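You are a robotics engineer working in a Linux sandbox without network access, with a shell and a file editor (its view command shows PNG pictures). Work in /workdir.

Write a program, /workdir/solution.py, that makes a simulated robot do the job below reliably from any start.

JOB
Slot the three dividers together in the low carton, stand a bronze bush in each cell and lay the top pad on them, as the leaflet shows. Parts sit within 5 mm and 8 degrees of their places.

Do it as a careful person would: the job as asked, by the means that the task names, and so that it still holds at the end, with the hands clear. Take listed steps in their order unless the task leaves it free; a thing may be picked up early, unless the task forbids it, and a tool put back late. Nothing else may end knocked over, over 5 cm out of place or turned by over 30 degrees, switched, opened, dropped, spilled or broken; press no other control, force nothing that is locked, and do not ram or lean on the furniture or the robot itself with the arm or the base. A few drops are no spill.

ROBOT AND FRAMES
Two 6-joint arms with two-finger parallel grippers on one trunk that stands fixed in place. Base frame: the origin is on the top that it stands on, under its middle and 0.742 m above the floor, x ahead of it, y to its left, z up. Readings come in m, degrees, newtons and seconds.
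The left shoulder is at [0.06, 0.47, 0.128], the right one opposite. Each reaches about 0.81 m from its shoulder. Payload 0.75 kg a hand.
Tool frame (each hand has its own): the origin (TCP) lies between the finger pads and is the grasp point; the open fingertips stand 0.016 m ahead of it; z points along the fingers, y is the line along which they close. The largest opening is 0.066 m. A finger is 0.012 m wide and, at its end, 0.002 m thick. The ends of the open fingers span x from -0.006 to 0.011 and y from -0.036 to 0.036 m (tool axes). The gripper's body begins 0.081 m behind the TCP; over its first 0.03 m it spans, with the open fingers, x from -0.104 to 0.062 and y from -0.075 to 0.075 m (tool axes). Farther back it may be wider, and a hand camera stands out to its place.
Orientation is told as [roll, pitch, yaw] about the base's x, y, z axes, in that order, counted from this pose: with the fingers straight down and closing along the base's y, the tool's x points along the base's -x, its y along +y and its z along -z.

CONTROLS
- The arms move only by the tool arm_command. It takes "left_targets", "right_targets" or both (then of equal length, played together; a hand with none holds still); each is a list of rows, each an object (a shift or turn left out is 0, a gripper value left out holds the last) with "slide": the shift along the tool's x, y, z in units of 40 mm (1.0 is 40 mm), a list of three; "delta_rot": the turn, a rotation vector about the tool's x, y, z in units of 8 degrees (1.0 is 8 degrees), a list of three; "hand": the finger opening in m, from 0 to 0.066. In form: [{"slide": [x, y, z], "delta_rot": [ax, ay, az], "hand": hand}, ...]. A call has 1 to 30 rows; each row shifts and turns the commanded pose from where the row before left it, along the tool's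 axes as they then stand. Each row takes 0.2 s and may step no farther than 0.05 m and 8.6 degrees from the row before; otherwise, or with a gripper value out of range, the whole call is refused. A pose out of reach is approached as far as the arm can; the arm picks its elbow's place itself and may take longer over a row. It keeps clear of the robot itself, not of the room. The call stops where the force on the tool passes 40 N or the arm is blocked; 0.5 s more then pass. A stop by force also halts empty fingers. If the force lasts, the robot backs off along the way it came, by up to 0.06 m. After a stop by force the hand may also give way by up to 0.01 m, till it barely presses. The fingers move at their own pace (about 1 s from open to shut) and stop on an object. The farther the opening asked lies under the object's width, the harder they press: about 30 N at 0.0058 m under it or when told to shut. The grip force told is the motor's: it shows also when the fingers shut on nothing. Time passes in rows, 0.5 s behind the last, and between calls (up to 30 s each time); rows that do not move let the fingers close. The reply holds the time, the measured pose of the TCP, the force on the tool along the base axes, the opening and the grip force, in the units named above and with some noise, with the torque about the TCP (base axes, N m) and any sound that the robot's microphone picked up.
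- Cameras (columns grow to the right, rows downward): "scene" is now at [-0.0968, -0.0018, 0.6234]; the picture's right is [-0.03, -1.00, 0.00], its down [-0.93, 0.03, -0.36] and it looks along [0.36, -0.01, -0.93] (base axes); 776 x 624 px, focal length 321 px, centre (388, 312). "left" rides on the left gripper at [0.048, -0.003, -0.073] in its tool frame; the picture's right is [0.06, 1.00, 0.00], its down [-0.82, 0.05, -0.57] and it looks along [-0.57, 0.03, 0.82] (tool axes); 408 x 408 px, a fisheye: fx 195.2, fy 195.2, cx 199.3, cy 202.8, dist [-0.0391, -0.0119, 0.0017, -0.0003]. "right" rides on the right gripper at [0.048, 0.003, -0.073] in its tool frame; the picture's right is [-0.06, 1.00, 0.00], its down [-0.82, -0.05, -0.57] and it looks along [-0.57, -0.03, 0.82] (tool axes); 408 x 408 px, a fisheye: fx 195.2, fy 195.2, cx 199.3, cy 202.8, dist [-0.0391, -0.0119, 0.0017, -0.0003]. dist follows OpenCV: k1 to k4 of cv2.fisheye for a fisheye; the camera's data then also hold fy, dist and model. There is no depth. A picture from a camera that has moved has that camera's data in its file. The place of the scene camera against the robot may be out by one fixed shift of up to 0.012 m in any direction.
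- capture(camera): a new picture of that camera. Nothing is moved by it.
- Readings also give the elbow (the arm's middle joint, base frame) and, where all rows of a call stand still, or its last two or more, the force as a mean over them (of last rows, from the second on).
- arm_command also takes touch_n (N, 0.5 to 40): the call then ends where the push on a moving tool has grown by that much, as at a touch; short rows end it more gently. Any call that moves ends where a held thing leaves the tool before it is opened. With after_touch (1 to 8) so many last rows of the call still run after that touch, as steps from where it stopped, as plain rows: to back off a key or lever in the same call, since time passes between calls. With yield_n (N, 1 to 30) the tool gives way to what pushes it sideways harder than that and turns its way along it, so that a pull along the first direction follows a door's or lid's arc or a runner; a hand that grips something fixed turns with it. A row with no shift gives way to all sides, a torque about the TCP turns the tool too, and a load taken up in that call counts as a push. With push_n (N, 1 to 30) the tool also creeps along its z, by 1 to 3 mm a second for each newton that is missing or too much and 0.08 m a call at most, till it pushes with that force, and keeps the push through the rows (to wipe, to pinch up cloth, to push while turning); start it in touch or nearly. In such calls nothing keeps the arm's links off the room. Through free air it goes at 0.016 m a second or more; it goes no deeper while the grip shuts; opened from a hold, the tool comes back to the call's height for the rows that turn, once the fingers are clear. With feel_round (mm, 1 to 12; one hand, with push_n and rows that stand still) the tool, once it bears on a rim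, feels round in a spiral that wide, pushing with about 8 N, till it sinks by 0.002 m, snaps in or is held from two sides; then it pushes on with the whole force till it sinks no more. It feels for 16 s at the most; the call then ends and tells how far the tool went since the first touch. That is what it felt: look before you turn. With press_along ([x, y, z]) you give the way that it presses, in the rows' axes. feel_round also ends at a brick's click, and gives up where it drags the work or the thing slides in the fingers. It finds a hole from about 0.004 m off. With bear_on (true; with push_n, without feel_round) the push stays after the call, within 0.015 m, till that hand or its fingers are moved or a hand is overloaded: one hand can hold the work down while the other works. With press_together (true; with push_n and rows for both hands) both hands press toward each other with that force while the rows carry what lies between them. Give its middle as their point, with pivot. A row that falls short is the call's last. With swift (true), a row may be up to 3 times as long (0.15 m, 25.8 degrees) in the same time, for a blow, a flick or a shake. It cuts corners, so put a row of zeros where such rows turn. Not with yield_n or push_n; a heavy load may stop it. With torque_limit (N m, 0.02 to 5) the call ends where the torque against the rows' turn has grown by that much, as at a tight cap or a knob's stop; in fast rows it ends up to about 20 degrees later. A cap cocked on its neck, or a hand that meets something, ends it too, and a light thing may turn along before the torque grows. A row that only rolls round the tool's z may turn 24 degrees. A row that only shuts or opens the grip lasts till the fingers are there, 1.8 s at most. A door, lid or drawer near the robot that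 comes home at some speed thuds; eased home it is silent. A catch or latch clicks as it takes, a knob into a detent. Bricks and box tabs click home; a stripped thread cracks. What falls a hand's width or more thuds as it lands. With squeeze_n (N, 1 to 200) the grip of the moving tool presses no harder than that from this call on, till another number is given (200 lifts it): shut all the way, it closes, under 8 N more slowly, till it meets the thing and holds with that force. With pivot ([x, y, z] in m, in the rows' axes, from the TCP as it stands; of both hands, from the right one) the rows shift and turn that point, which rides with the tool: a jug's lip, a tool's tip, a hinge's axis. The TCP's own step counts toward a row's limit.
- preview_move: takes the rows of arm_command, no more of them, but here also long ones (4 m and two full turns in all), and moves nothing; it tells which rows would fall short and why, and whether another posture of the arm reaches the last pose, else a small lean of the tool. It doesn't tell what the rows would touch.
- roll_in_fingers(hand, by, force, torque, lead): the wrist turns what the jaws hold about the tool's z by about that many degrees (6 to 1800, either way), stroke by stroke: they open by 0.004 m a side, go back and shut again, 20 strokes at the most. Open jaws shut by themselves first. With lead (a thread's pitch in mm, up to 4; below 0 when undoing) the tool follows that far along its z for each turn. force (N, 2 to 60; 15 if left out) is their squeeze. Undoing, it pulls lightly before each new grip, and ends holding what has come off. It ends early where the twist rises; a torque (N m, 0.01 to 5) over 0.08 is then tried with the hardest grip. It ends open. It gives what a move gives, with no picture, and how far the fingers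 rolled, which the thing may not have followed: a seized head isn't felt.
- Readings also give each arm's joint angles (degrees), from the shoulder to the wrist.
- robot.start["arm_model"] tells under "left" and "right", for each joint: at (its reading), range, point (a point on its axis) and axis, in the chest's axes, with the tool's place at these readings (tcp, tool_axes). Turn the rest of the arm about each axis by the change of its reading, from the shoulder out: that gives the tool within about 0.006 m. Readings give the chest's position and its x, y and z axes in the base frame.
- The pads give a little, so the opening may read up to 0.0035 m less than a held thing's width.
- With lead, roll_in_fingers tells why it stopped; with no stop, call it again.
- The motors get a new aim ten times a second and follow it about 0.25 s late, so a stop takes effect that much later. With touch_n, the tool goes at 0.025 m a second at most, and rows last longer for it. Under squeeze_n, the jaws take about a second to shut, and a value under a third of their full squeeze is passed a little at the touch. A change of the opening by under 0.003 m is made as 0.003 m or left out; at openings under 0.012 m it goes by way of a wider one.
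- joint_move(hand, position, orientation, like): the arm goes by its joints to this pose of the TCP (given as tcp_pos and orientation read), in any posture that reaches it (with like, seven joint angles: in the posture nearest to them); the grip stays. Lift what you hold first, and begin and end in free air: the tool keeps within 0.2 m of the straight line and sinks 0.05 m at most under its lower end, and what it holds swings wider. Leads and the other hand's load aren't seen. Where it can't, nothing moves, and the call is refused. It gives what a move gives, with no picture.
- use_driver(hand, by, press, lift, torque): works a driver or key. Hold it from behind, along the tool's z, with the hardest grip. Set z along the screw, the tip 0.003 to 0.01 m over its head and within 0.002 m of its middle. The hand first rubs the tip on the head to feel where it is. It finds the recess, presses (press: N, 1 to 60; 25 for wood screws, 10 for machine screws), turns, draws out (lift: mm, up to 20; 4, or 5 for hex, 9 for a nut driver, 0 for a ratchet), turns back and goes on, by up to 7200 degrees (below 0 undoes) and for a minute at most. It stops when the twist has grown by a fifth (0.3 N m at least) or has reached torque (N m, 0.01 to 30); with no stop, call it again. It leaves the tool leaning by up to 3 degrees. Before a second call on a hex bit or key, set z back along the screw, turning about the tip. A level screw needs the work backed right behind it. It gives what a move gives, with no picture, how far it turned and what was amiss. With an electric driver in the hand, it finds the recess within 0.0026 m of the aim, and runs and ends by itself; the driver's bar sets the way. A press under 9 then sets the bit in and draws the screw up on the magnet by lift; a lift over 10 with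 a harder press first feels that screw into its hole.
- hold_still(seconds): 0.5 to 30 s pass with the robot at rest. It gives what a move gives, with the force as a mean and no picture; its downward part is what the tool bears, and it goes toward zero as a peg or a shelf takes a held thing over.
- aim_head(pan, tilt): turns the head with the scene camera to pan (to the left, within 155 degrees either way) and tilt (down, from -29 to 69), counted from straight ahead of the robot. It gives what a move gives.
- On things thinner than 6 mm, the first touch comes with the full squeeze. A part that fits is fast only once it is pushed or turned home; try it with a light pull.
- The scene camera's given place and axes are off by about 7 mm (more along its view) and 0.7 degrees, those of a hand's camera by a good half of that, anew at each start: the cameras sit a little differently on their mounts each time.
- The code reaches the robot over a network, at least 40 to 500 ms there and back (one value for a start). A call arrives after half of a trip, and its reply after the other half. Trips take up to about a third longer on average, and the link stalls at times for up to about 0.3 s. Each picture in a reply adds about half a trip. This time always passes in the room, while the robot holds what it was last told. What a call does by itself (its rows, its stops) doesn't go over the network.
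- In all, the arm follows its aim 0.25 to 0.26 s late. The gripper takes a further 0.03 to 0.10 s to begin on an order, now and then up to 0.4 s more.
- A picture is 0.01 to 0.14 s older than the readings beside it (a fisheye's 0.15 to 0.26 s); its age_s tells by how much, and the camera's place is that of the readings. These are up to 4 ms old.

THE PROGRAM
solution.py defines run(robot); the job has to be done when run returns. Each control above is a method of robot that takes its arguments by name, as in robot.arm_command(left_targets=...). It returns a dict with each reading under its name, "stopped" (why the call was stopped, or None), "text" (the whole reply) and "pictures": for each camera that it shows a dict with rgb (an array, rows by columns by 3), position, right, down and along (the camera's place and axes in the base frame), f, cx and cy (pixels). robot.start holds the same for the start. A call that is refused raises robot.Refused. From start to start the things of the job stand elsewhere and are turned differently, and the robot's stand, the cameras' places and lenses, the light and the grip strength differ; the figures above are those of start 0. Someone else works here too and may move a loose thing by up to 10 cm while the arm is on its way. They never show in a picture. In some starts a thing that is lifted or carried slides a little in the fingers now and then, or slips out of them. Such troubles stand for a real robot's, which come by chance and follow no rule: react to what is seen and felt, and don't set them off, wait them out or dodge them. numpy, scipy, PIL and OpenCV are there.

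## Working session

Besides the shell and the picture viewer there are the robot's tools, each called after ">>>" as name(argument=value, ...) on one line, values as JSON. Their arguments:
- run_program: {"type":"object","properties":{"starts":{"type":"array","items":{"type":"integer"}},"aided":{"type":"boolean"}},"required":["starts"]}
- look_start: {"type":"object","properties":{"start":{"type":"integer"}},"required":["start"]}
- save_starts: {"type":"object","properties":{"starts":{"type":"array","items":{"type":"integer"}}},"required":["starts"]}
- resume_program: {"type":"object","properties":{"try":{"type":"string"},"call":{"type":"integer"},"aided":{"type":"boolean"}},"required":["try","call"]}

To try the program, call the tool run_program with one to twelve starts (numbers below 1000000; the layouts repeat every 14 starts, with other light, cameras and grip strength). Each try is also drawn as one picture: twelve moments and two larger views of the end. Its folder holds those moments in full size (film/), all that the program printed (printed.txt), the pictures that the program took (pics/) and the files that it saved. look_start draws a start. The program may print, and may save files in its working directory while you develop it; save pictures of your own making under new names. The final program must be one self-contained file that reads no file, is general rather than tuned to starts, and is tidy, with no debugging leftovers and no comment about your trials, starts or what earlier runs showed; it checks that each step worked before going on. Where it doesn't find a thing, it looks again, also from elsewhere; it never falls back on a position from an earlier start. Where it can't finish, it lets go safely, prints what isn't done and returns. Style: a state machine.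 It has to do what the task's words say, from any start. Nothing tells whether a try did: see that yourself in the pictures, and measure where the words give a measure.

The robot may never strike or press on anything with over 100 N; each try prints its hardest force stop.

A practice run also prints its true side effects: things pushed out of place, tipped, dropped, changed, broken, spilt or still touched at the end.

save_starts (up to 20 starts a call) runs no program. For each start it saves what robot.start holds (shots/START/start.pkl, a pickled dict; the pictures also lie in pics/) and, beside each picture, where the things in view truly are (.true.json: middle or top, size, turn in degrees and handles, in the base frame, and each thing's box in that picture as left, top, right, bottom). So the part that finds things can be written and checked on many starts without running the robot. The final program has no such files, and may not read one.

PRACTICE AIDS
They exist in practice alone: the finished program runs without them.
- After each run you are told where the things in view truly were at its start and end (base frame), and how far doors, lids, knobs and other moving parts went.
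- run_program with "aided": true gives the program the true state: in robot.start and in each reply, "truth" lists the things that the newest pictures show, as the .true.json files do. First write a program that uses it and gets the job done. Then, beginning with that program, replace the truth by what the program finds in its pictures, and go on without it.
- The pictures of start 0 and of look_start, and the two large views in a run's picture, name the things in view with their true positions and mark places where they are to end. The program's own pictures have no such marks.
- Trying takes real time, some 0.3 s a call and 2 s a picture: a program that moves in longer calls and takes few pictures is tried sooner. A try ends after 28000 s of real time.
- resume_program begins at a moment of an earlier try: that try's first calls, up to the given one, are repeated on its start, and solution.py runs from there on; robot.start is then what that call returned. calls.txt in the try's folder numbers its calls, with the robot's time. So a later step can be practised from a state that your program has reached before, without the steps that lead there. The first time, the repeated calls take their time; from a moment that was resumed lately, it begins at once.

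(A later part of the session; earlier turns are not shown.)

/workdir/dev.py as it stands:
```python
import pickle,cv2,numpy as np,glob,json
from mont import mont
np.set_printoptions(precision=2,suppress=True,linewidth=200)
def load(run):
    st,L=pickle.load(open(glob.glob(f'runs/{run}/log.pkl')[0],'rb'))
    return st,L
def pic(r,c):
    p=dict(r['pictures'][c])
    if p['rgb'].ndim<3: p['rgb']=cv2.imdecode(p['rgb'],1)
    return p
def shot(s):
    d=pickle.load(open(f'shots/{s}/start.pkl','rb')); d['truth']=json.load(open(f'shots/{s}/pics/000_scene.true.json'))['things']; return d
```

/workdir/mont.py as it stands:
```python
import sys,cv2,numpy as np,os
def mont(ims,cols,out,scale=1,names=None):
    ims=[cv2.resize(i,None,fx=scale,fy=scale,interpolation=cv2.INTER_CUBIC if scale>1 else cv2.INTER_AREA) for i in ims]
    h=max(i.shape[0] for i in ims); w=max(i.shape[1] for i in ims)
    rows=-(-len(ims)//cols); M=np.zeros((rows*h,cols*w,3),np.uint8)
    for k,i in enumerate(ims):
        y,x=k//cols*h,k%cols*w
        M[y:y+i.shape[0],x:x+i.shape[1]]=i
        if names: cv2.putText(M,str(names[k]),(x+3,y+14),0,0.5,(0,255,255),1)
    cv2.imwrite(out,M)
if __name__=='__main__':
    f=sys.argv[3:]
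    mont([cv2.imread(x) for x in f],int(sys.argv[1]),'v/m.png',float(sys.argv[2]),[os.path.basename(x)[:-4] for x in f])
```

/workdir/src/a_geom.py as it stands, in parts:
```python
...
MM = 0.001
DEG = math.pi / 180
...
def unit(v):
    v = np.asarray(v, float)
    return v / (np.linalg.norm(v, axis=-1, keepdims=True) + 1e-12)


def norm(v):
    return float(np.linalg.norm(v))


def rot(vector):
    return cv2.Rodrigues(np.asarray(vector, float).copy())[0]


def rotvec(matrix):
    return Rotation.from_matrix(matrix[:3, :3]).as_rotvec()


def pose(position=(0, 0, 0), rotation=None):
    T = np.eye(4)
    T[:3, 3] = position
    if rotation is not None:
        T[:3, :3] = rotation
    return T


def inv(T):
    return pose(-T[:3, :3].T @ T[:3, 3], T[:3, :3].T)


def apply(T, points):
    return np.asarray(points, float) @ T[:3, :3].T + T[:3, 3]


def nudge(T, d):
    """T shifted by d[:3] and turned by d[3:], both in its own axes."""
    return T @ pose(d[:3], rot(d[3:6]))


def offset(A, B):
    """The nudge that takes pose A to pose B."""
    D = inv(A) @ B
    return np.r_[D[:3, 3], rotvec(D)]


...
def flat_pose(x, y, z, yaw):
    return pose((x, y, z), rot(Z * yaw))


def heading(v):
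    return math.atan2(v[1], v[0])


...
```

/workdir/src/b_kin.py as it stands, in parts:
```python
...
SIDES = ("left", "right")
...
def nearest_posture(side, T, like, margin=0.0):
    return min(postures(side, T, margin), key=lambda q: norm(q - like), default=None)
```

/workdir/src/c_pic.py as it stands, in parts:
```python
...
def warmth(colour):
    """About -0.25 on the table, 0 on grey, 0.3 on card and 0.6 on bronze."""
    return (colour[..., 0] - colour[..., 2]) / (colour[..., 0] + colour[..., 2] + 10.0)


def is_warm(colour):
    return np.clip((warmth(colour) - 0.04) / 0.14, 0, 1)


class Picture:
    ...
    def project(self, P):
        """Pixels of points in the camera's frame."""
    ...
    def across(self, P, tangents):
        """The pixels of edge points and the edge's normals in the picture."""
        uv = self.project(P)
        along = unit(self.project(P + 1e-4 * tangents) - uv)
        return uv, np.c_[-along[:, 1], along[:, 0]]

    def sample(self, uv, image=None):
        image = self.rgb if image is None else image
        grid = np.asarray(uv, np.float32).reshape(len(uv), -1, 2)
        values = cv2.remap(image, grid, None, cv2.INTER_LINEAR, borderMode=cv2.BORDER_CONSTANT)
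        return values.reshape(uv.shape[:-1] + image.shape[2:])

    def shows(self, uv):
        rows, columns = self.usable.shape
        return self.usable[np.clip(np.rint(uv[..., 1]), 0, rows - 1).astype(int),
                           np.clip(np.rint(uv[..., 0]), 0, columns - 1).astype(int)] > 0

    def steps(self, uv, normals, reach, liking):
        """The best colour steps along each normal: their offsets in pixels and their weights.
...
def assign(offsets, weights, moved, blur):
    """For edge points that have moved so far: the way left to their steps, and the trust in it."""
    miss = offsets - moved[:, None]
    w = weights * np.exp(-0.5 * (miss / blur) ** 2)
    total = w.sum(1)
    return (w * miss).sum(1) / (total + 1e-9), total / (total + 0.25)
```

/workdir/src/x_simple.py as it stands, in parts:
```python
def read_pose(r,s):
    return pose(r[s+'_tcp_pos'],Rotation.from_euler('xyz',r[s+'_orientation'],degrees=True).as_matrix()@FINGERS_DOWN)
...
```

View /workdir/v/m.png

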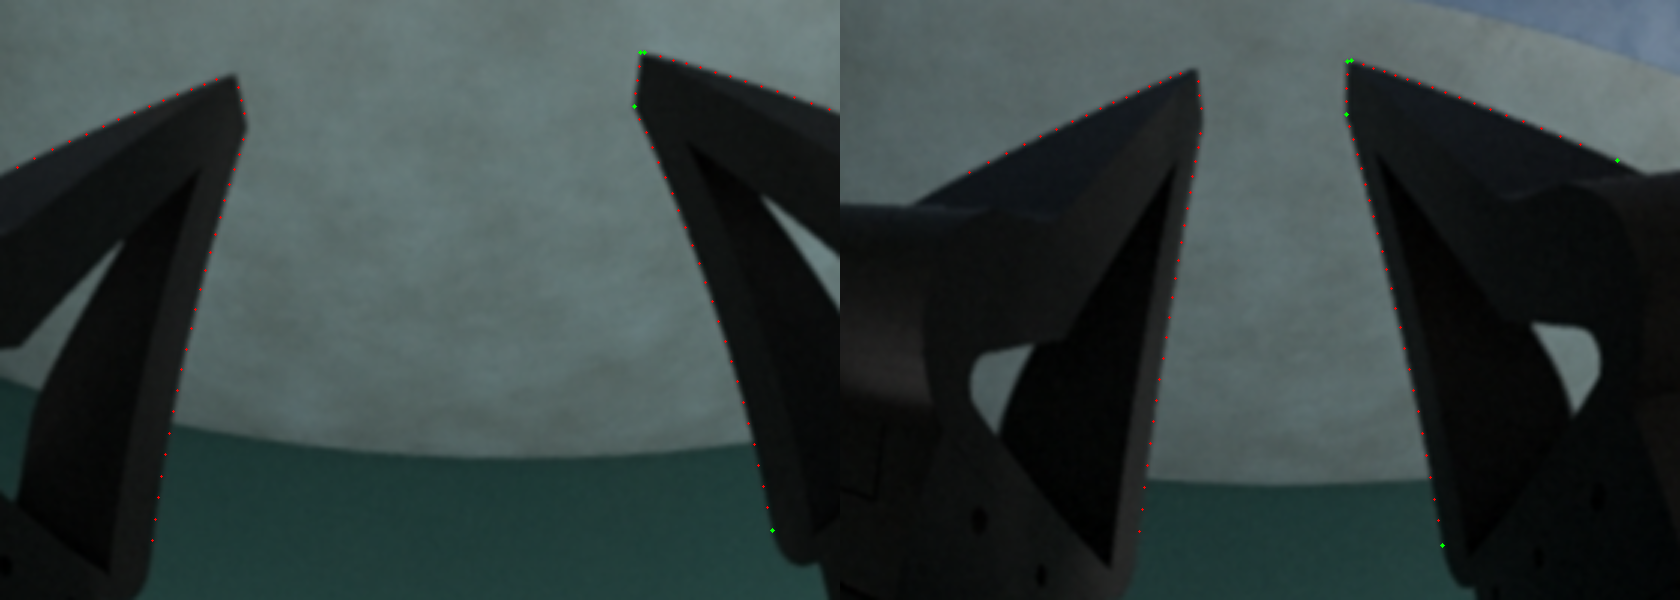

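```bash
cd /workdir; cat > src/d_shapes.py <<'E'

# --------------------------------------------------------------------------
# Shapes of the things.  Flat things: origin under the middle, x lengthwise.
# A bush: origin in the middle, z along its axis.
# --------------------------------------------------------------------------

CARD = 4 * MM
CARTON_INNER = np.array([111, 73]) * MM
CARTON_HEIGHT = 64 * MM
DIVIDER_HEIGHT = 48 * MM
LONG_LENGTH = 109 * MM
SHORT_LENGTH = 71 * MM
SLOT_X = 19 * MM
CELLS = [np.array([x, y]) * MM for x in (-38.2, 0, 38.2) for y in (-19.2, 19.2)]
BUSH_RADIUS = 15 * MM
BORE_RADIUS = 11.5 * MM
BUSH_LENGTH = 50 * MM
HOLDER_FLOOR = 12 * MM
HOLDER_PITCH = 40 * MM
TAB_TOP = 26 * MM
FAR = 9.0


def block(length, width, low, high, x=0.0, y=0.0):
    """The two extreme corners of a box that is given in millimetres."""
    return np.array([[x - length / 2, y - width / 2, low], [x + length / 2, y + width / 2, high]]) * MM


def block_corners(box):
    return np.array(list(itertools.product(*box.T)))


def block_edges(box):
    corners = block_corners(box)
    return [(corners[i], corners[i | bit]) for i in range(8) for bit in (1, 2, 4) if not i & bit]


class Blocks:
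    """A thing made of boxes."""

    def __init__(self, boxes, edges=None):
        self.boxes = np.array(boxes)
        points, tangents = [], []
        for a, b in edges or [edge for box in boxes for edge in block_edges(box)]:
            count = max(1, round(norm(b - a) / (3.5 * MM)))
            points += [a + (b - a) * (k + 0.5) / count for k in range(count)]
            tangents += [unit(b - a)] * count
        self.points, self.tangents = np.array(points), np.array(tangents)

    def outline(self, eye):
        return self.points, self.tangents

    def hit(self, eye, directions):
        """Where rays from the eye meet the thing: their lengths and the surface's normals."""
        boxes = self.boxes + np.array([[0.02 * MM], [-0.02 * MM]])
        d = np.where(np.abs(directions) < 1e-9, 1e-9, directions)[:, None]
        a, b = (boxes[:, 0] - eye) / d, (boxes[:, 1] - eye) / d
        enter, leave = np.minimum(a, b), np.maximum(a, b).min(-1)
        length = enter.max(-1)
        length[(length > leave) | (length < 0)] = FAR
        rays, first = np.arange(len(d)), length.argmin(1)
        return length[rays, first], -np.eye(3)[enter[rays, first].argmax(-1)] * np.sign(d[:, 0])


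class Tube:
    """A bush."""

    boxes = np.array([block(30, 30, -25, 25)])

    def outline(self, eye):
        points, tangents = [], []
        for radius, count in ((BUSH_RADIUS, 32), (BORE_RADIUS, 24)):
            a = np.arange(count) * 2 * math.pi / count
            for z in (-BUSH_LENGTH / 2, BUSH_LENGTH / 2):
                points.append(np.c_[radius * np.cos(a), radius * np.sin(a), np.full(count, z)])
                tangents.append(np.c_[-np.sin(a), np.cos(a), np.zeros(count)])
        spread = math.acos(min(1.0, BUSH_RADIUS / (norm(eye[:2]) + 1e-9)))
        for a in (heading(eye) - spread, heading(eye) + spread):
            points.append(BUSH_RADIUS * rot(Z * a)[:, 0] + np.linspace(-23, 23, 17)[:, None] * MM * Z)
            tangents.append(np.tile(Z, (17, 1)))
        return np.vstack(points), np.vstack(tangents)

    def hit(self, eye, directions):
        half, outer, inner = BUSH_LENGTH / 2 - 0.02 * MM, BUSH_RADIUS - 0.05 * MM, BORE_RADIUS + 0.05 * MM
        d = np.where(np.abs(directions) < 1e-9, 1e-9, directions)
        length, normals = np.full(len(d), FAR), np.zeros_like(d)
        a, b = (d[:, :2] ** 2).sum(1), d[:, :2] @ eye[:2]
        for radius, sign in ((outer, -1), (inner, 1)):
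            root = b * b - a * (eye[:2] @ eye[:2] - radius ** 2)
            t = (sign * np.sqrt(np.maximum(root, 0)) - b) / a
            at = eye + t[:, None] * d
            met = (root > 0) & (t > 0) & (t < length) & (np.abs(at[:, 2]) < half)
            length[met], normals[met] = t[met], -sign * unit(at[met] * (1, 1, 0))
        t = (math.copysign(half, eye[2]) - eye[2]) / d[:, 2]
        r = np.linalg.norm(eye[:2] + t[:, None] * d[:, :2], axis=1)
        met = (t > 0) & (t < length) & (r < outer) & (r > inner)
        length[met], normals[met] = t[met], Z * np.sign(eye[2])
        return length, normals


def slotted_divider(length, slots, up):
    """A divider with flared slots that open upward or downward."""
    rim, mouth = (48, 43) if up else (0, 5)
    profile = [(-length / 2, 48 - rim), (-length / 2, rim)]
    for x in slots:
        profile += [(x - 5, rim), (x - 2.5, mouth), (x - 2.5, 24), (x + 2.5, 24), (x + 2.5, mouth), (x + 5, rim)]
    profile += [(length / 2, rim), (length / 2, 48 - rim)]
    faces = [np.array([(x, y, z) for x, z in profile]) * MM for y in (-2, 2)]
    edges = list(zip(*faces)) + [(face[k - 1], face[k]) for face in faces for k in range(len(face))]
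    boxes = [block(length, 4, *sorted((48 - rim, 24)))]
    for gap, levels in ((2.5, (24, mouth)), (5, (mouth, rim))):
        cuts = [-length / 2] + [x + s * gap for x in slots for s in (-1, 1)] + [length / 2]
        boxes += [block(b - a, 4, *sorted(levels), x=(a + b) / 2) for a, b in zip(cuts[::2], cuts[1::2])]
    return Blocks(boxes, edges)


CARTON = Blocks([block(119, 81, 0, 4)]
                + [block(119, 4, 0, 64, y=y) for y in (-38.5, 38.5)]
                + [block(4, 81, 0, 64, x=x) for x in (-57.5, 57.5)],
                block_edges(block(119, 81, 0, 64)) + block_edges(block(111, 73, 4, 64)))
BATTENS = Blocks([block(96, 10, 0, 16, y=y) for y in (-46.5, 46.5)]
                 + [block(10, 60, 0, 16, x=x) for x in (-65.5, 65.5)])
HOLDER = Blocks([block(120, 120, 0, 12)]
                + [block(112, 5, 12, 24, y=y + s * 5) for y in (-40, 0, 40) for s in (-1, 1)])
LONG_DIVIDER = slotted_divider(109, (-19, 19), up=True)
SHORT_DIVIDER = slotted_divider(71, (0,), up=False)
PAD = Blocks([block(107, 69, 0, 4), block(30, 4, 4, 26)])
BUSH = Tube()

E
cat > src/e_fit.py <<'E'

# --------------------------------------------------------------------------
# Fitting shapes to pictures
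# --------------------------------------------------------------------------

# One finger in the tool's frame, its y counted from its pad.
FINGER_OUTLINE = np.array([[18.0, 22.5, -30], [9.2, 0.72, 16.55], [9.2, 0, 16.55],
                           [-0.8, -0.05, 16.55], [-25.0, 6.63, -50]]) * MM
FINGER_HULLS = [np.r_[FINGER_OUTLINE, np.array([[18, 4, -30], [-30, 8, -64]]) * MM],
                block_corners(np.array([[-28, 6, -72], [27, 29, -33]]) * MM)]


def finger(points, width, sign):
    return (points + Y * width / 2) * (1, sign, 1)


def hide_fingers(picture, mount, width):
    hidden = np.zeros_like(picture.usable)
    for sign in (-1, 1):
        for hull in FINGER_HULLS:
            points = np.r_[hull, [(a + b) / 2 for a, b in itertools.combinations(hull, 2)]]
            uv = picture.project(apply(inv(mount), finger(points, width, sign)))
            cv2.fillConvexPoly(hidden, cv2.convexHull(np.rint(uv).astype(np.int32)), 1)
    picture.usable[cv2.dilate(hidden, np.ones((7, 7), np.uint8)) > 0] = 0


def locate_camera_on_hand(mount, shots):
    """The camera's true pose on the tool, from pictures of the fingers: [(picture, opening)]."""
    def outline(width):
        points, tangents = [], []
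        for sign in (1, -1):
            corners = finger(FINGER_OUTLINE, width, sign)
            for k, spots in ((0, np.linspace(0.2, 0.93, 14)), (2, np.linspace(0.25, 0.75, 5)),
                             (3, np.linspace(0.04, 0.95, 22))):
                edge = corners[k + 1] - corners[k]
                points.append(corners[k] + spots[:, None] * edge)
                tangents.append(np.tile(unit(edge) * sign, (len(spots), 1)))
        return apply(inv(mount), np.vstack(points)), np.vstack(tangents) @ mount[:3, :3]

    def dark_to_light(behind, ahead):
        a, b = behind.mean(-1), ahead.mean(-1)
        return np.clip(5 * (b - a) / (a + b + 10), 0, 1) ** 2

    shifts = np.array(list(itertools.product(np.arange(-12, 12.1, 1.2), repeat=3))) * MM
    score = 0
    for picture, width in shots:
        points, tangents = outline(width)
        normals = picture.across(points, tangents)[1]
        uv = picture.project(points[None] - shifts[:, None])
        grey = np.log(picture.rgb.mean(-1) + 5)
        for k in (1.5, 3):
            step = picture.sample(uv + k * normals, grey) - picture.sample(uv - k * normals, grey)
            score = score + np.clip(step, -0.6, 0.6).sum(1)
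    first = mount = mount @ pose(shifts[np.argmax(score)])
    prior = weights_for(4 * MM, 0.2 * DEG)
    for reach, blur in ((6, 2.5), (4, 1.5), (3, 0.8), (3, 0.6)):
        H, g, trusts = prior.copy(), prior @ offset(mount, first), []
        for picture, width in shots:
            points, tangents = outline(width)
            uv, normals = picture.across(points, tangents)
            miss, trust = assign(*picture.steps(uv, normals, reach, dark_to_light), np.zeros(len(uv)), blur)
            slope = picture.slope(points, normals)
            J = -np.c_[slope, np.cross(points, slope)] / EDGE_NOISE
            H, g = H + (J.T * trust) @ J, g + (J.T * trust) @ miss / EDGE_NOISE
            trusts.append(trust.mean())
        mount = nudge(mount, np.linalg.solve(H, g))
    return mount, min(trusts)


EDGE_NOISE = 0.9


def weights_for(shift, turn):
    """The information matrix of a pose whose shifts and turns are uncertain by so much."""
    return np.diag(1 / np.r_[np.ones(3) * shift, np.ones(3) * turn] ** 2)


def carried_over(T):
    """The matrix that turns a nudge of a frame into the nudge of a body at pose T in it."""
    R = T[:3, :3].T
    return np.block([[R, R @ np.cross(np.eye(3), T[:3, 3]).T], [np.zeros((3, 3)), R]])


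def cast(things, directions):
    """Ray lengths, surface normals and the index of the thing met, among [(shape, pose)]."""
    length, normals = np.full(len(directions), FAR), np.zeros_like(directions)
    which = np.full(len(directions), -1)
    for index, (shape, T) in enumerate(things):
        t, n = shape.hit(inv(T)[:3, 3], directions @ T[:3, :3])
        nearer = t < length
        length[nearer], normals[nearer], which[nearer] = t[nearer], n[nearer] @ T[:3, :3].T, index
    return length, normals, which


class Outline:
    """The edges of a shape at pose T in a camera's frame that show, and what they should look like."""

    def __init__(self, picture, shape, T, others, up):
        things = [(shape, T)] + others
        points, tangents = shape.outline(inv(T)[:3, 3])
        P, tangents = apply(T, points), tangents @ T[:3, :3].T
        uv, normals = picture.across(P, tangents)
        distance = np.linalg.norm(P, axis=1)
        spacing = np.linalg.norm(picture.project(P + 3.5 * MM * tangents) - uv, axis=1)
        keep = picture.shows(uv) & (cast(things, unit(P))[0] > distance - 0.7 * MM) & (spacing > 0.6)
        (d0, n0, w0), (d1, n1, w1) = (cast(things, picture.rays(uv + s * normals)) for s in (-1.2, 1.2))
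        keep &= ~(((w0 > 0) & (d0 < distance - 8 * MM)) | ((w1 > 0) & (d1 < distance - 8 * MM)))
        keep &= (np.abs(d0 - d1) > 3 * MM) | ((n0 * n1).sum(1) < 0.9)
        self.points, self.uv, self.normals = points[keep], uv[keep], normals[keep]
        self.share = np.minimum(1, spacing[keep] / 4)
        self.warmer = ((w1 >= 0).astype(float) - (w0 >= 0))[keep]
        self.brighter = ((n1 @ up > 0.7).astype(float) - (n0 @ up > 0.7))[keep] * (self.warmer == 0)

    def liking(self, behind, ahead):
        warmer, brighter = self.warmer[:, None], self.brighter[:, None]
        a, b = is_warm(behind), is_warm(ahead)
        inside = np.where(warmer > 0, b, a)
        rim = np.clip((warmth(ahead) - warmth(behind)) * warmer / 0.2, 0.3, 1) * np.maximum(inside, 0.1)
        light = np.sign(ahead.sum(-1) - behind.sum(-1)) * brighter
        return np.where(warmer != 0, rim, (0.6 + 0.35 * light) * np.maximum(np.minimum(a, b), 0.15))


class Fit:
    """A shape's pose in a camera's frame, what the picture tells of it, and how well it matches."""

    def __init__(self, T, information, pull, support, count):
        self.pose, self.information, self.pull = T, information, pull
        self.support, self.count = support, count


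def refine(picture, shape, T, guess, prior, others, up, rounds):
    """Draws the shape's edges on to the picture's, held toward the guess by the prior."""
    fit = Fit(T, np.zeros((6, 6)), np.zeros(6), 0.0, 0.0)
    for reach, blur in rounds:
        outline = Outline(picture, shape, T, others, up)
        if len(outline.uv) < 5:
            return Fit(T, np.zeros((6, 6)), np.zeros(6), 0.0, 0.0)
        offsets, weights = picture.steps(outline.uv, outline.normals, reach, outline.liking)
        for _ in range(4):
            P = apply(T, outline.points)
            moved = ((picture.project(P) - outline.uv) * outline.normals).sum(1)
            miss, trust = assign(offsets, weights, moved, blur)
            slope = picture.slope(P, outline.normals) @ T[:3, :3]
            J = np.c_[slope, np.cross(outline.points, slope)]
            weighted = J.T * trust * outline.share / max(EDGE_NOISE, blur) ** 2
            H, g = weighted @ J, weighted @ miss
            step = np.linalg.solve(H + prior, g + prior @ offset(T, guess))
            T = nudge(T, step)
        count = outline.share.sum()
        fit = Fit(T, H, g - H @ step, float(trust @ outline.share / count) / 0.8, count)
    return fit


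def likely_poses(picture, shape, guess, spread, others, up, count):
    """A few distinct poses about the guess whose outlines lie well on the picture."""
    outline = Outline(picture, shape, guess, others, up)
    if len(outline.uv) < 5:
        return []
    pick = slice(None, None, max(1, len(outline.uv) // 110))
    points, normals, share = outline.points[pick], outline.normals[pick], outline.share[pick]
    warmer, brighter = outline.warmer[pick], outline.brighter[pick]
    draws = np.random.default_rng(0).normal(size=(3000, 6))
    nudges = 1.2 * draws @ np.linalg.cholesky(spread).T
    uv = picture.project(apply(guess, points + nudges[:, None, :3] + np.cross(nudges[:, None, 3:], points)))
    if np.std(uv, axis=0).mean() < 1.2:
        return []
    maps = cv2.GaussianBlur(np.dstack([is_warm(picture.rgb), np.log(picture.rgb.mean(-1) + 30)]), (0, 0), 1.2)
    behind, ahead = picture.sample(uv - 2.5 * normals, maps), picture.sample(uv + 2.5 * normals, maps)
    light = np.clip((ahead[..., 1] - behind[..., 1]) / 0.25, -1, 1)
    inner = (0.3 * np.abs(light) + 0.25 * light * brighter + 0.2) * np.minimum(behind[..., 0], ahead[..., 0])
    merit = np.where(warmer != 0, (ahead[..., 0] - behind[..., 0]) * warmer, inner)
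    score = np.where(picture.shows(uv), merit, 0.15) @ share / share.sum() - 0.003 * (draws ** 2).sum(1)
    chosen = []
    for k in np.argsort(-score)[:80]:
        if len(chosen) < count and all(np.abs(uv[k] - uv[j]).mean() > 1.5 for j in chosen):
            chosen.append(k)
    return [nudge(guess, nudges[k]) for k in chosen]


def fit_shape(picture, shape, guess, spread, others, up, tries=5):
    """The best fit of a shape about a guess with the covariance spread; all in the camera's frame."""
    prior = np.linalg.inv(spread)

    def merit(fit):
        d = offset(guess, fit.pose)
        return fit.support - 0.003 * d @ prior @ d

    fits = [refine(picture, shape, T, guess, prior, others, up, ((7, 2.5), (4, 1.4), (3, 0.8)))
            for T in [guess] + likely_poses(picture, shape, guess, spread, others, up, tries)]
    return refine(picture, shape, max(fits, key=merit).pose, guess, prior, others, up, ((3, 0.7), (3, 0.6)))

E
cat >> dev.py <<'E'
def src(*names):
    return ''.join(open(f).read() for f in sorted(glob.glob('src/*.py')) if f[4] in names[0])
def draw(p,outlines,k=2,box=None):
    im=(255*(p.rgb[...,::-1].clip(0,255)/255)**0.8).astype(np.uint8); im[p.usable==0,0]=70
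    x0,y0,x1,y1=box or (0,0,im.shape[1],im.shape[0])
    im=cv2.resize(im[y0:y1,x0:x1],None,fx=k,fy=k,interpolation=cv2.INTER_CUBIC)
    for o,c in zip(outlines,[(0,255,0),(0,0,255),(255,255,0),(255,0,255)]*9):
        for u in (o.uv if hasattr(o,'uv') else o):
            x,y=((u-[x0,y0]+.5)*k-.5).round().astype(int)
            if 0<=x<im.shape[1] and 0<=y<im.shape[0]: cv2.circle(im,(x,y),1,c,-1)
    return im
E
cat > t4.py <<'E'
from dev import *
exec(src('abcde')+open('src/x_simple.py').read())
import time
out=[];ims=[]
for s in (1,4,6):
    st,L=load(f'004_start{s}'); tr={t['name']:t for t in st['truth']}
    c=tr['low carton']; W=flat_pose(*c['centre'][:2],c['foot_top_z'][0],c['yaw']*DEG)
    for sd in SIDES:
        caps=[(Picture(pic(r,sd)),L[i-1][2]) for i,(n,kw,r) in enumerate(L) if n=='capture' and kw['camera']==sd]
        m0=inv(read_pose(st,sd))@Picture(st['pictures'][sd]).told_pose
        m,ok=locate_camera_on_hand(m0,[(p,r[sd+'_grip_width']) for p,r in (caps[0],caps[2])])
        print(s,sd,ok,offset(m,pickle.load(open('mounts.pkl','rb'))[(s,sd)])/[MM,MM,MM,DEG,DEG,DEG]); sup=[]
        for k,(p,r) in enumerate(caps[6:]):
            T=p.told_pose@inv(m0)
            if norm(T[:2,3]-W[:2,3])>0.1: continue
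            hide_fingers(p,m,r[sd+'_grip_width'])
            C=T@m; G=inv(C)@W; A_=carried_over(inv(T)@W)
            f=fit_shape(p,CARTON,G,A_@np.linalg.inv(weights_for(5*MM,2.5*DEG))@A_.T,[],C[2,:3])
            Tt=W@inv(f.pose)@inv(m); sup.append(f.support)
            out.append((s,sd,k,T,m,f.pose,f.information,f.support,W,read_pose(r,sd)))
            if s==4 and sd=='right': print(k,(Tt[:3,3]-T[:3,3])/MM,rotvec(Tt@inv(T))/DEG,round(f.support,2),round(f.count),nearest_posture(sd,T,np.zeros(6)+[0,0,0,0,1,0])/DEG)
            if k in(3,10) and sd=='right': ims.append(draw(p,[Outline(p,CARTON,f.pose,[],C[2,:3])],2,(50,30,350,280)))
        print(np.array(sup))
pickle.dump(out,open('cal.pkl','wb')); mont(ims,3,'v/m.png')
E
time python3 t4.py
```

```text
1 left 0.7820180925303825 [-0.33 -0.11  0.03 -0.05  0.23  0.05]
[0.62 0.58 0.56 0.61 0.61 0.59 0.63 0.67 0.66 0.59 0.57 0.62 0.62 0.58 0.57 0.58 0.56 0.58 0.58 0.6  0.6  0.59 0.6  0.57 0.57 0.59 0.59 0.59 0.58 0.55 0.56 0.55 0.57 0.57 0.56 0.57 0.53 0.59]
1 right 0.7859623085321985 [0.03 0.03 0.01 0.04 0.01 0.11]
[0.61 0.66 0.57 0.62 0.64 0.61 0.65 0.7  0.58 0.55 0.5  0.57 0.6  0.61 0.58 0.58 0.57 0.56 0.56 0.56 0.58 0.59 0.61 0.61 0.62 0.6  0.6  0.59 0.58 0.58 0.58 0.6  0.59 0.58 0.58]
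4 left 0.7900698435571407 [-0.46 -0.06  0.11 -0.    0.27 -0.04]
[0.63 0.61 0.6  0.65 0.67 0.67 0.68 0.66 0.67 0.63 0.64 0.63 0.66 0.63 0.6  0.62 0.64 0.64 0.64 0.64 0.64 0.64 0.64 0.65 0.66 0.63 0.61 0.62 0.61 0.6  0.62 0.64 0.61 0.61 0.59 0.61 0.64]
4 right 0.7888404630161548 [-0.17 -0.45  0.19 -0.26  0.1  -0.02]
0 [-3.9   2.2   5.03] [1.24 3.33 0.48] 0.68 301 [ 77.51  23.52  77.44  -0.22  79.76 -12.63]
1 [-4.31  1.61  4.8 ] [1.37 2.76 0.55] 0.7 328 [ 76.07  26.13  74.2   -0.19  81.16 -13.8 ]
2 [-4.53  1.45  4.47] [1.44 1.79 0.22] 0.56 323 [75.34 26.07 76.43 -0.09 79.37 29.62]
3 [-4.03  1.15  4.63] [1.52 2.32 0.35] 0.59 282 [74.79 21.49 81.03 -0.06 79.38 74.32]
4 [-9.81  1.32  2.25] [ 1.16 -3.06  0.27] 0.59 319 [ 74.23  21.06  82.98   0.04  77.89 118.56]
5 [-4.4   1.79  4.64] [1.04 2.06 0.41] 0.67 284 [73.91 21.78 81.01  0.08 78.55 74.22]
6 [-4.43  1.53  5.41] [1.45 3.09 0.46] 0.68 308 [ 76.71  23.95  76.88  -0.05  80.73 -12.68]
7 [-4.99  1.52  4.59] [1.2  2.91 0.69] 0.69 318 [ 77.11  23.88  75.76  -0.07  82.08 -57.16]
8 [-2.9   1.09  6.46] [ 1.75  1.82 -0.09] 0.63 311 [ 73.27   9.11 103.29   7.11  50.74 -21.06]
9 [-3.67  1.15  2.58] [1.04 3.56 0.89] 0.67 323 [ 77.74  49.99  37.75  -4.18 113.09 -13.25]
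10 [ 1.84 -0.03  8.13] [ 1.7   0.66 -0.74] 0.63 270 [ 66.8   -2.71 123.48  33.76  27.53 -49.05]
11 [-1.44 -1.21  4.39] [ 1.13  2.32 -0.4 ] 0.66 301 [ 79.62   1.21 112.2  -14.74  40.42  28.29]
12 [-6.71 -3.19 -0.03] [ 0.47 -1.09 -0.31] 0.56 280 [ 89.15   7.97 103.64 -30.57  57.29  72.95]
13 [-4.06  3.45  7.82] [2.14 1.7  0.61] 0.72 305 [ 66.91  32.26  67.14  18.12  90.04 -24.16]
14 [-4.89  2.17  4.97] [1.03 2.61 0.49] 0.64 321 [ 76.76  28.84  71.69   0.26  81.46 -13.63]
15 [-4.81  2.05  4.32] [1.32 2.44 0.27] 0.62 316 [ 76.08  23.06  82.66   0.06  76.27 -13.89]
16 [-4.29  0.96  4.35] [2.73 2.87 0.4 ] 0.65 313 [ 76.16  22.71  83.29  -0.3   76.51 -13.74]
17 [-4.45  1.29  4.36] [1.87 2.87 0.22] 0.67 309 [ 76.61  22.24  83.86  -0.77  76.88 -13.31]
18 [-3.57  3.1   8.38] [-0.52  2.92  0.82] 0.61 300 [ 77.22  21.81  84.4   -1.47  77.56 -12.81]
19 [-4.36  1.89  4.45] [1.21 3.43 0.24] 0.66 271 [ 77.63  21.46  84.97  -1.86  77.86 -12.3 ]
20 [-4.28  1.96  4.42] [1.11 3.47 0.27] 0.67 298 [ 77.64  21.41  85.02  -1.87  78.04 -12.31]
21 [-3.71  2.86  7.94] [-0.49  3.    0.61] 0.64 297 [ 77.63  21.49  84.94  -1.59  77.56 -12.3 ]
22 [-4.69  1.81  4.54] [1.27 3.32 0.28] 0.67 270 [ 77.38  21.45  84.67  -1.35  77.68 -12.65]
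23 [-4.08  1.61  4.75] [1.26 3.47 0.17] 0.66 274 [ 77.31  21.45  84.64  -1.32  76.94 -12.67]
24 [-4.57  1.57  4.92] [1.38 3.08 0.31] 0.69 276 [ 76.76  21.46  84.26  -0.75  76.53 -12.99]
25 [-4.23  0.35  4.43] [2.7  3.04 0.39] 0.69 312 [ 76.14  21.72  83.41  -0.21  75.97 -13.81]
26 [-4.9   0.17  4.4 ] [2.9  2.68 0.55] 0.64 314 [ 75.62  22.13  82.87   0.41  75.95 -14.36]
27 [-4.71  2.54  5.02] [1.32 2.5  0.41] 0.63 326 [ 75.19  22.35  82.62   0.75  75.34 -14.88]
28 [-4.86  2.18  5.27] [1.6  2.21 0.44] 0.61 333 [ 74.69  22.68  82.18   1.21  74.89 -15.26]
29 [-4.46  2.03  5.38] [1.63 2.2  0.55] 0.61 328 [ 74.15  23.16  81.38   1.87  74.26 -15.69]
30 [-4.38  1.98  5.32] [1.73 2.33 0.5 ] 0.6 328 [ 74.14  23.16  81.38   1.87  74.24 -15.7 ]
31 [-4.66  2.4   5.44] [1.48 2.22 0.44] 0.62 327 [ 74.12  23.14  81.43   1.7   74.73 -15.7 ]
32 [-5.19  2.01  5.49] [1.58 2.02 0.53] 0.62 328 [ 74.54  23.17  81.49   1.19  74.95 -15.64]
33 [-4.86  2.28  5.18] [1.59 2.18 0.48] 0.62 331 [ 74.69  23.11  81.81   1.03  75.45 -15.47]
34 [-4.78  2.35  4.92] [1.36 2.25 0.44] 0.64 328 [ 75.31  23.11  82.     0.36  75.75 -14.81]
35 [-4.67  1.92  4.8 ] [1.82 2.54 0.33] 0.62 320 [ 75.86  23.06  82.68  -0.23  76.07 -14.12]
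36 [-3.98  0.38  4.42] [2.72 3.1  0.33] 0.67 313 [ 76.22  22.69  83.12  -0.36  76.77 -13.73]
37 [-4.4   0.96  4.52] [2.27 2.95 0.26] 0.66 309 [ 76.69  22.38  83.58  -0.84  77.13 -13.26]
[0.68 0.7  0.56 0.59 0.59 0.67 0.68 0.69 0.63 0.67 0.63 0.66 0.56 0.72 0.64 0.62 0.65 0.67 0.61 0.66 0.67 0.64 0.67 0.66 0.69 0.69 0.64 0.63 0.61 0.61 0.6  0.62 0.62 0.62 0.64 0.62 0.67 0.66]
6 left 0.7904743731567642 [-0.24  0.12  0.05  0.13  0.16 -0.  ]
[0.62 0.63 0.6  0.59 0.65 0.62 0.69 0.65 0.66 0.57 0.62 0.6  0.68 0.6  0.6  0.58 0.63 0.63 0.64 0.64 0.63 0.62 0.65 0.64 0.63 0.61 0.63 0.62 0.61 0.62 0.62 0.59 0.61 0.6  0.59 0.58 0.59]
6 right 0.7700689385629338 [ 0.05  0.15  0.1   0.14 -0.04 -0.05]
[0.7  0.7  0.62 0.69 0.64 0.6  0.7  0.72 0.59 0.66 0.62 0.68 0.6  0.75 0.64 0.65 0.65 0.65 0.66 0.68 0.67 0.67 0.67 0.67 0.66 0.67 0.64 0.64 0.65 0.64 0.63 0.63 0.63 0.63 0.64 0.64 0.65 0.63]
real	0m35.922s
user	0m38.226s
sys	0m0.459s
```

View /workdir/v/m.png

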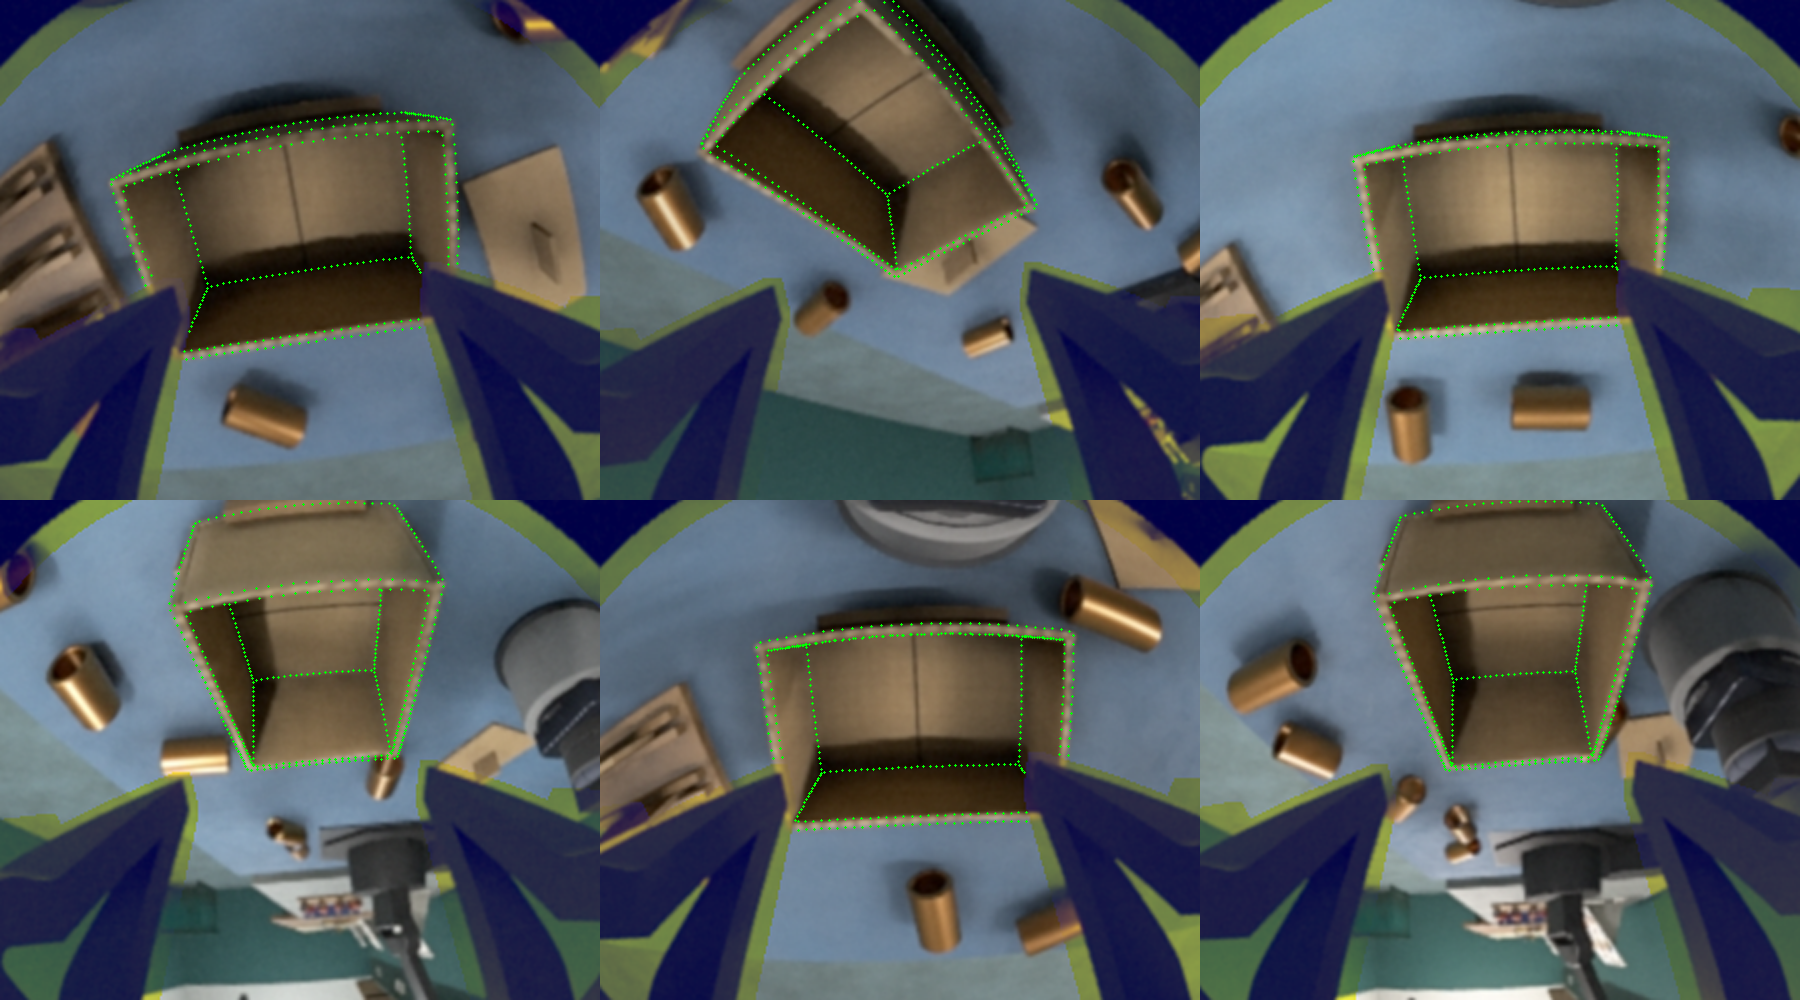

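```bash
cd /workdir; cat > t5.py <<'E'
from dev import *
exec(src('abcde')+open('src/x_simple.py').read())
out=pickle.load(open('cal.pkl','rb')); ims=[]
for s,sd,k in[(1,'right',10),(6,'right',9),(4,'right',20),(6,'left',11)]:
    st,L=load(f'004_start{s}')
    p=[pic(r,sd) for i,(n,kw,r) in enumerate(L) if n=='capture' and kw['camera']==sd][6+k]; P=Picture(p); P.rgb=p['rgb'].astype(np.float32)
    o=[o for o in out if o[:3]==(s,sd,k)][0]; T=o[5]
    ol=Outline(P,CARTON,T,[(BATTENS,T)],T[:3,2]); ob=Outline(P,BATTENS,T,[(CARTON,T)],T[:3,2]); c=ol.uv.mean(0).astype(int); y=max(0,c[1]-90)
    ims.append(draw(P,[ol.uv[::2],ob.uv[::2]],4,(c[0]-100,y,c[0]+100,y+175)))
mont(ims,2,'v/m.png')
E
python3 t5.py
```

```text
(no output)
```

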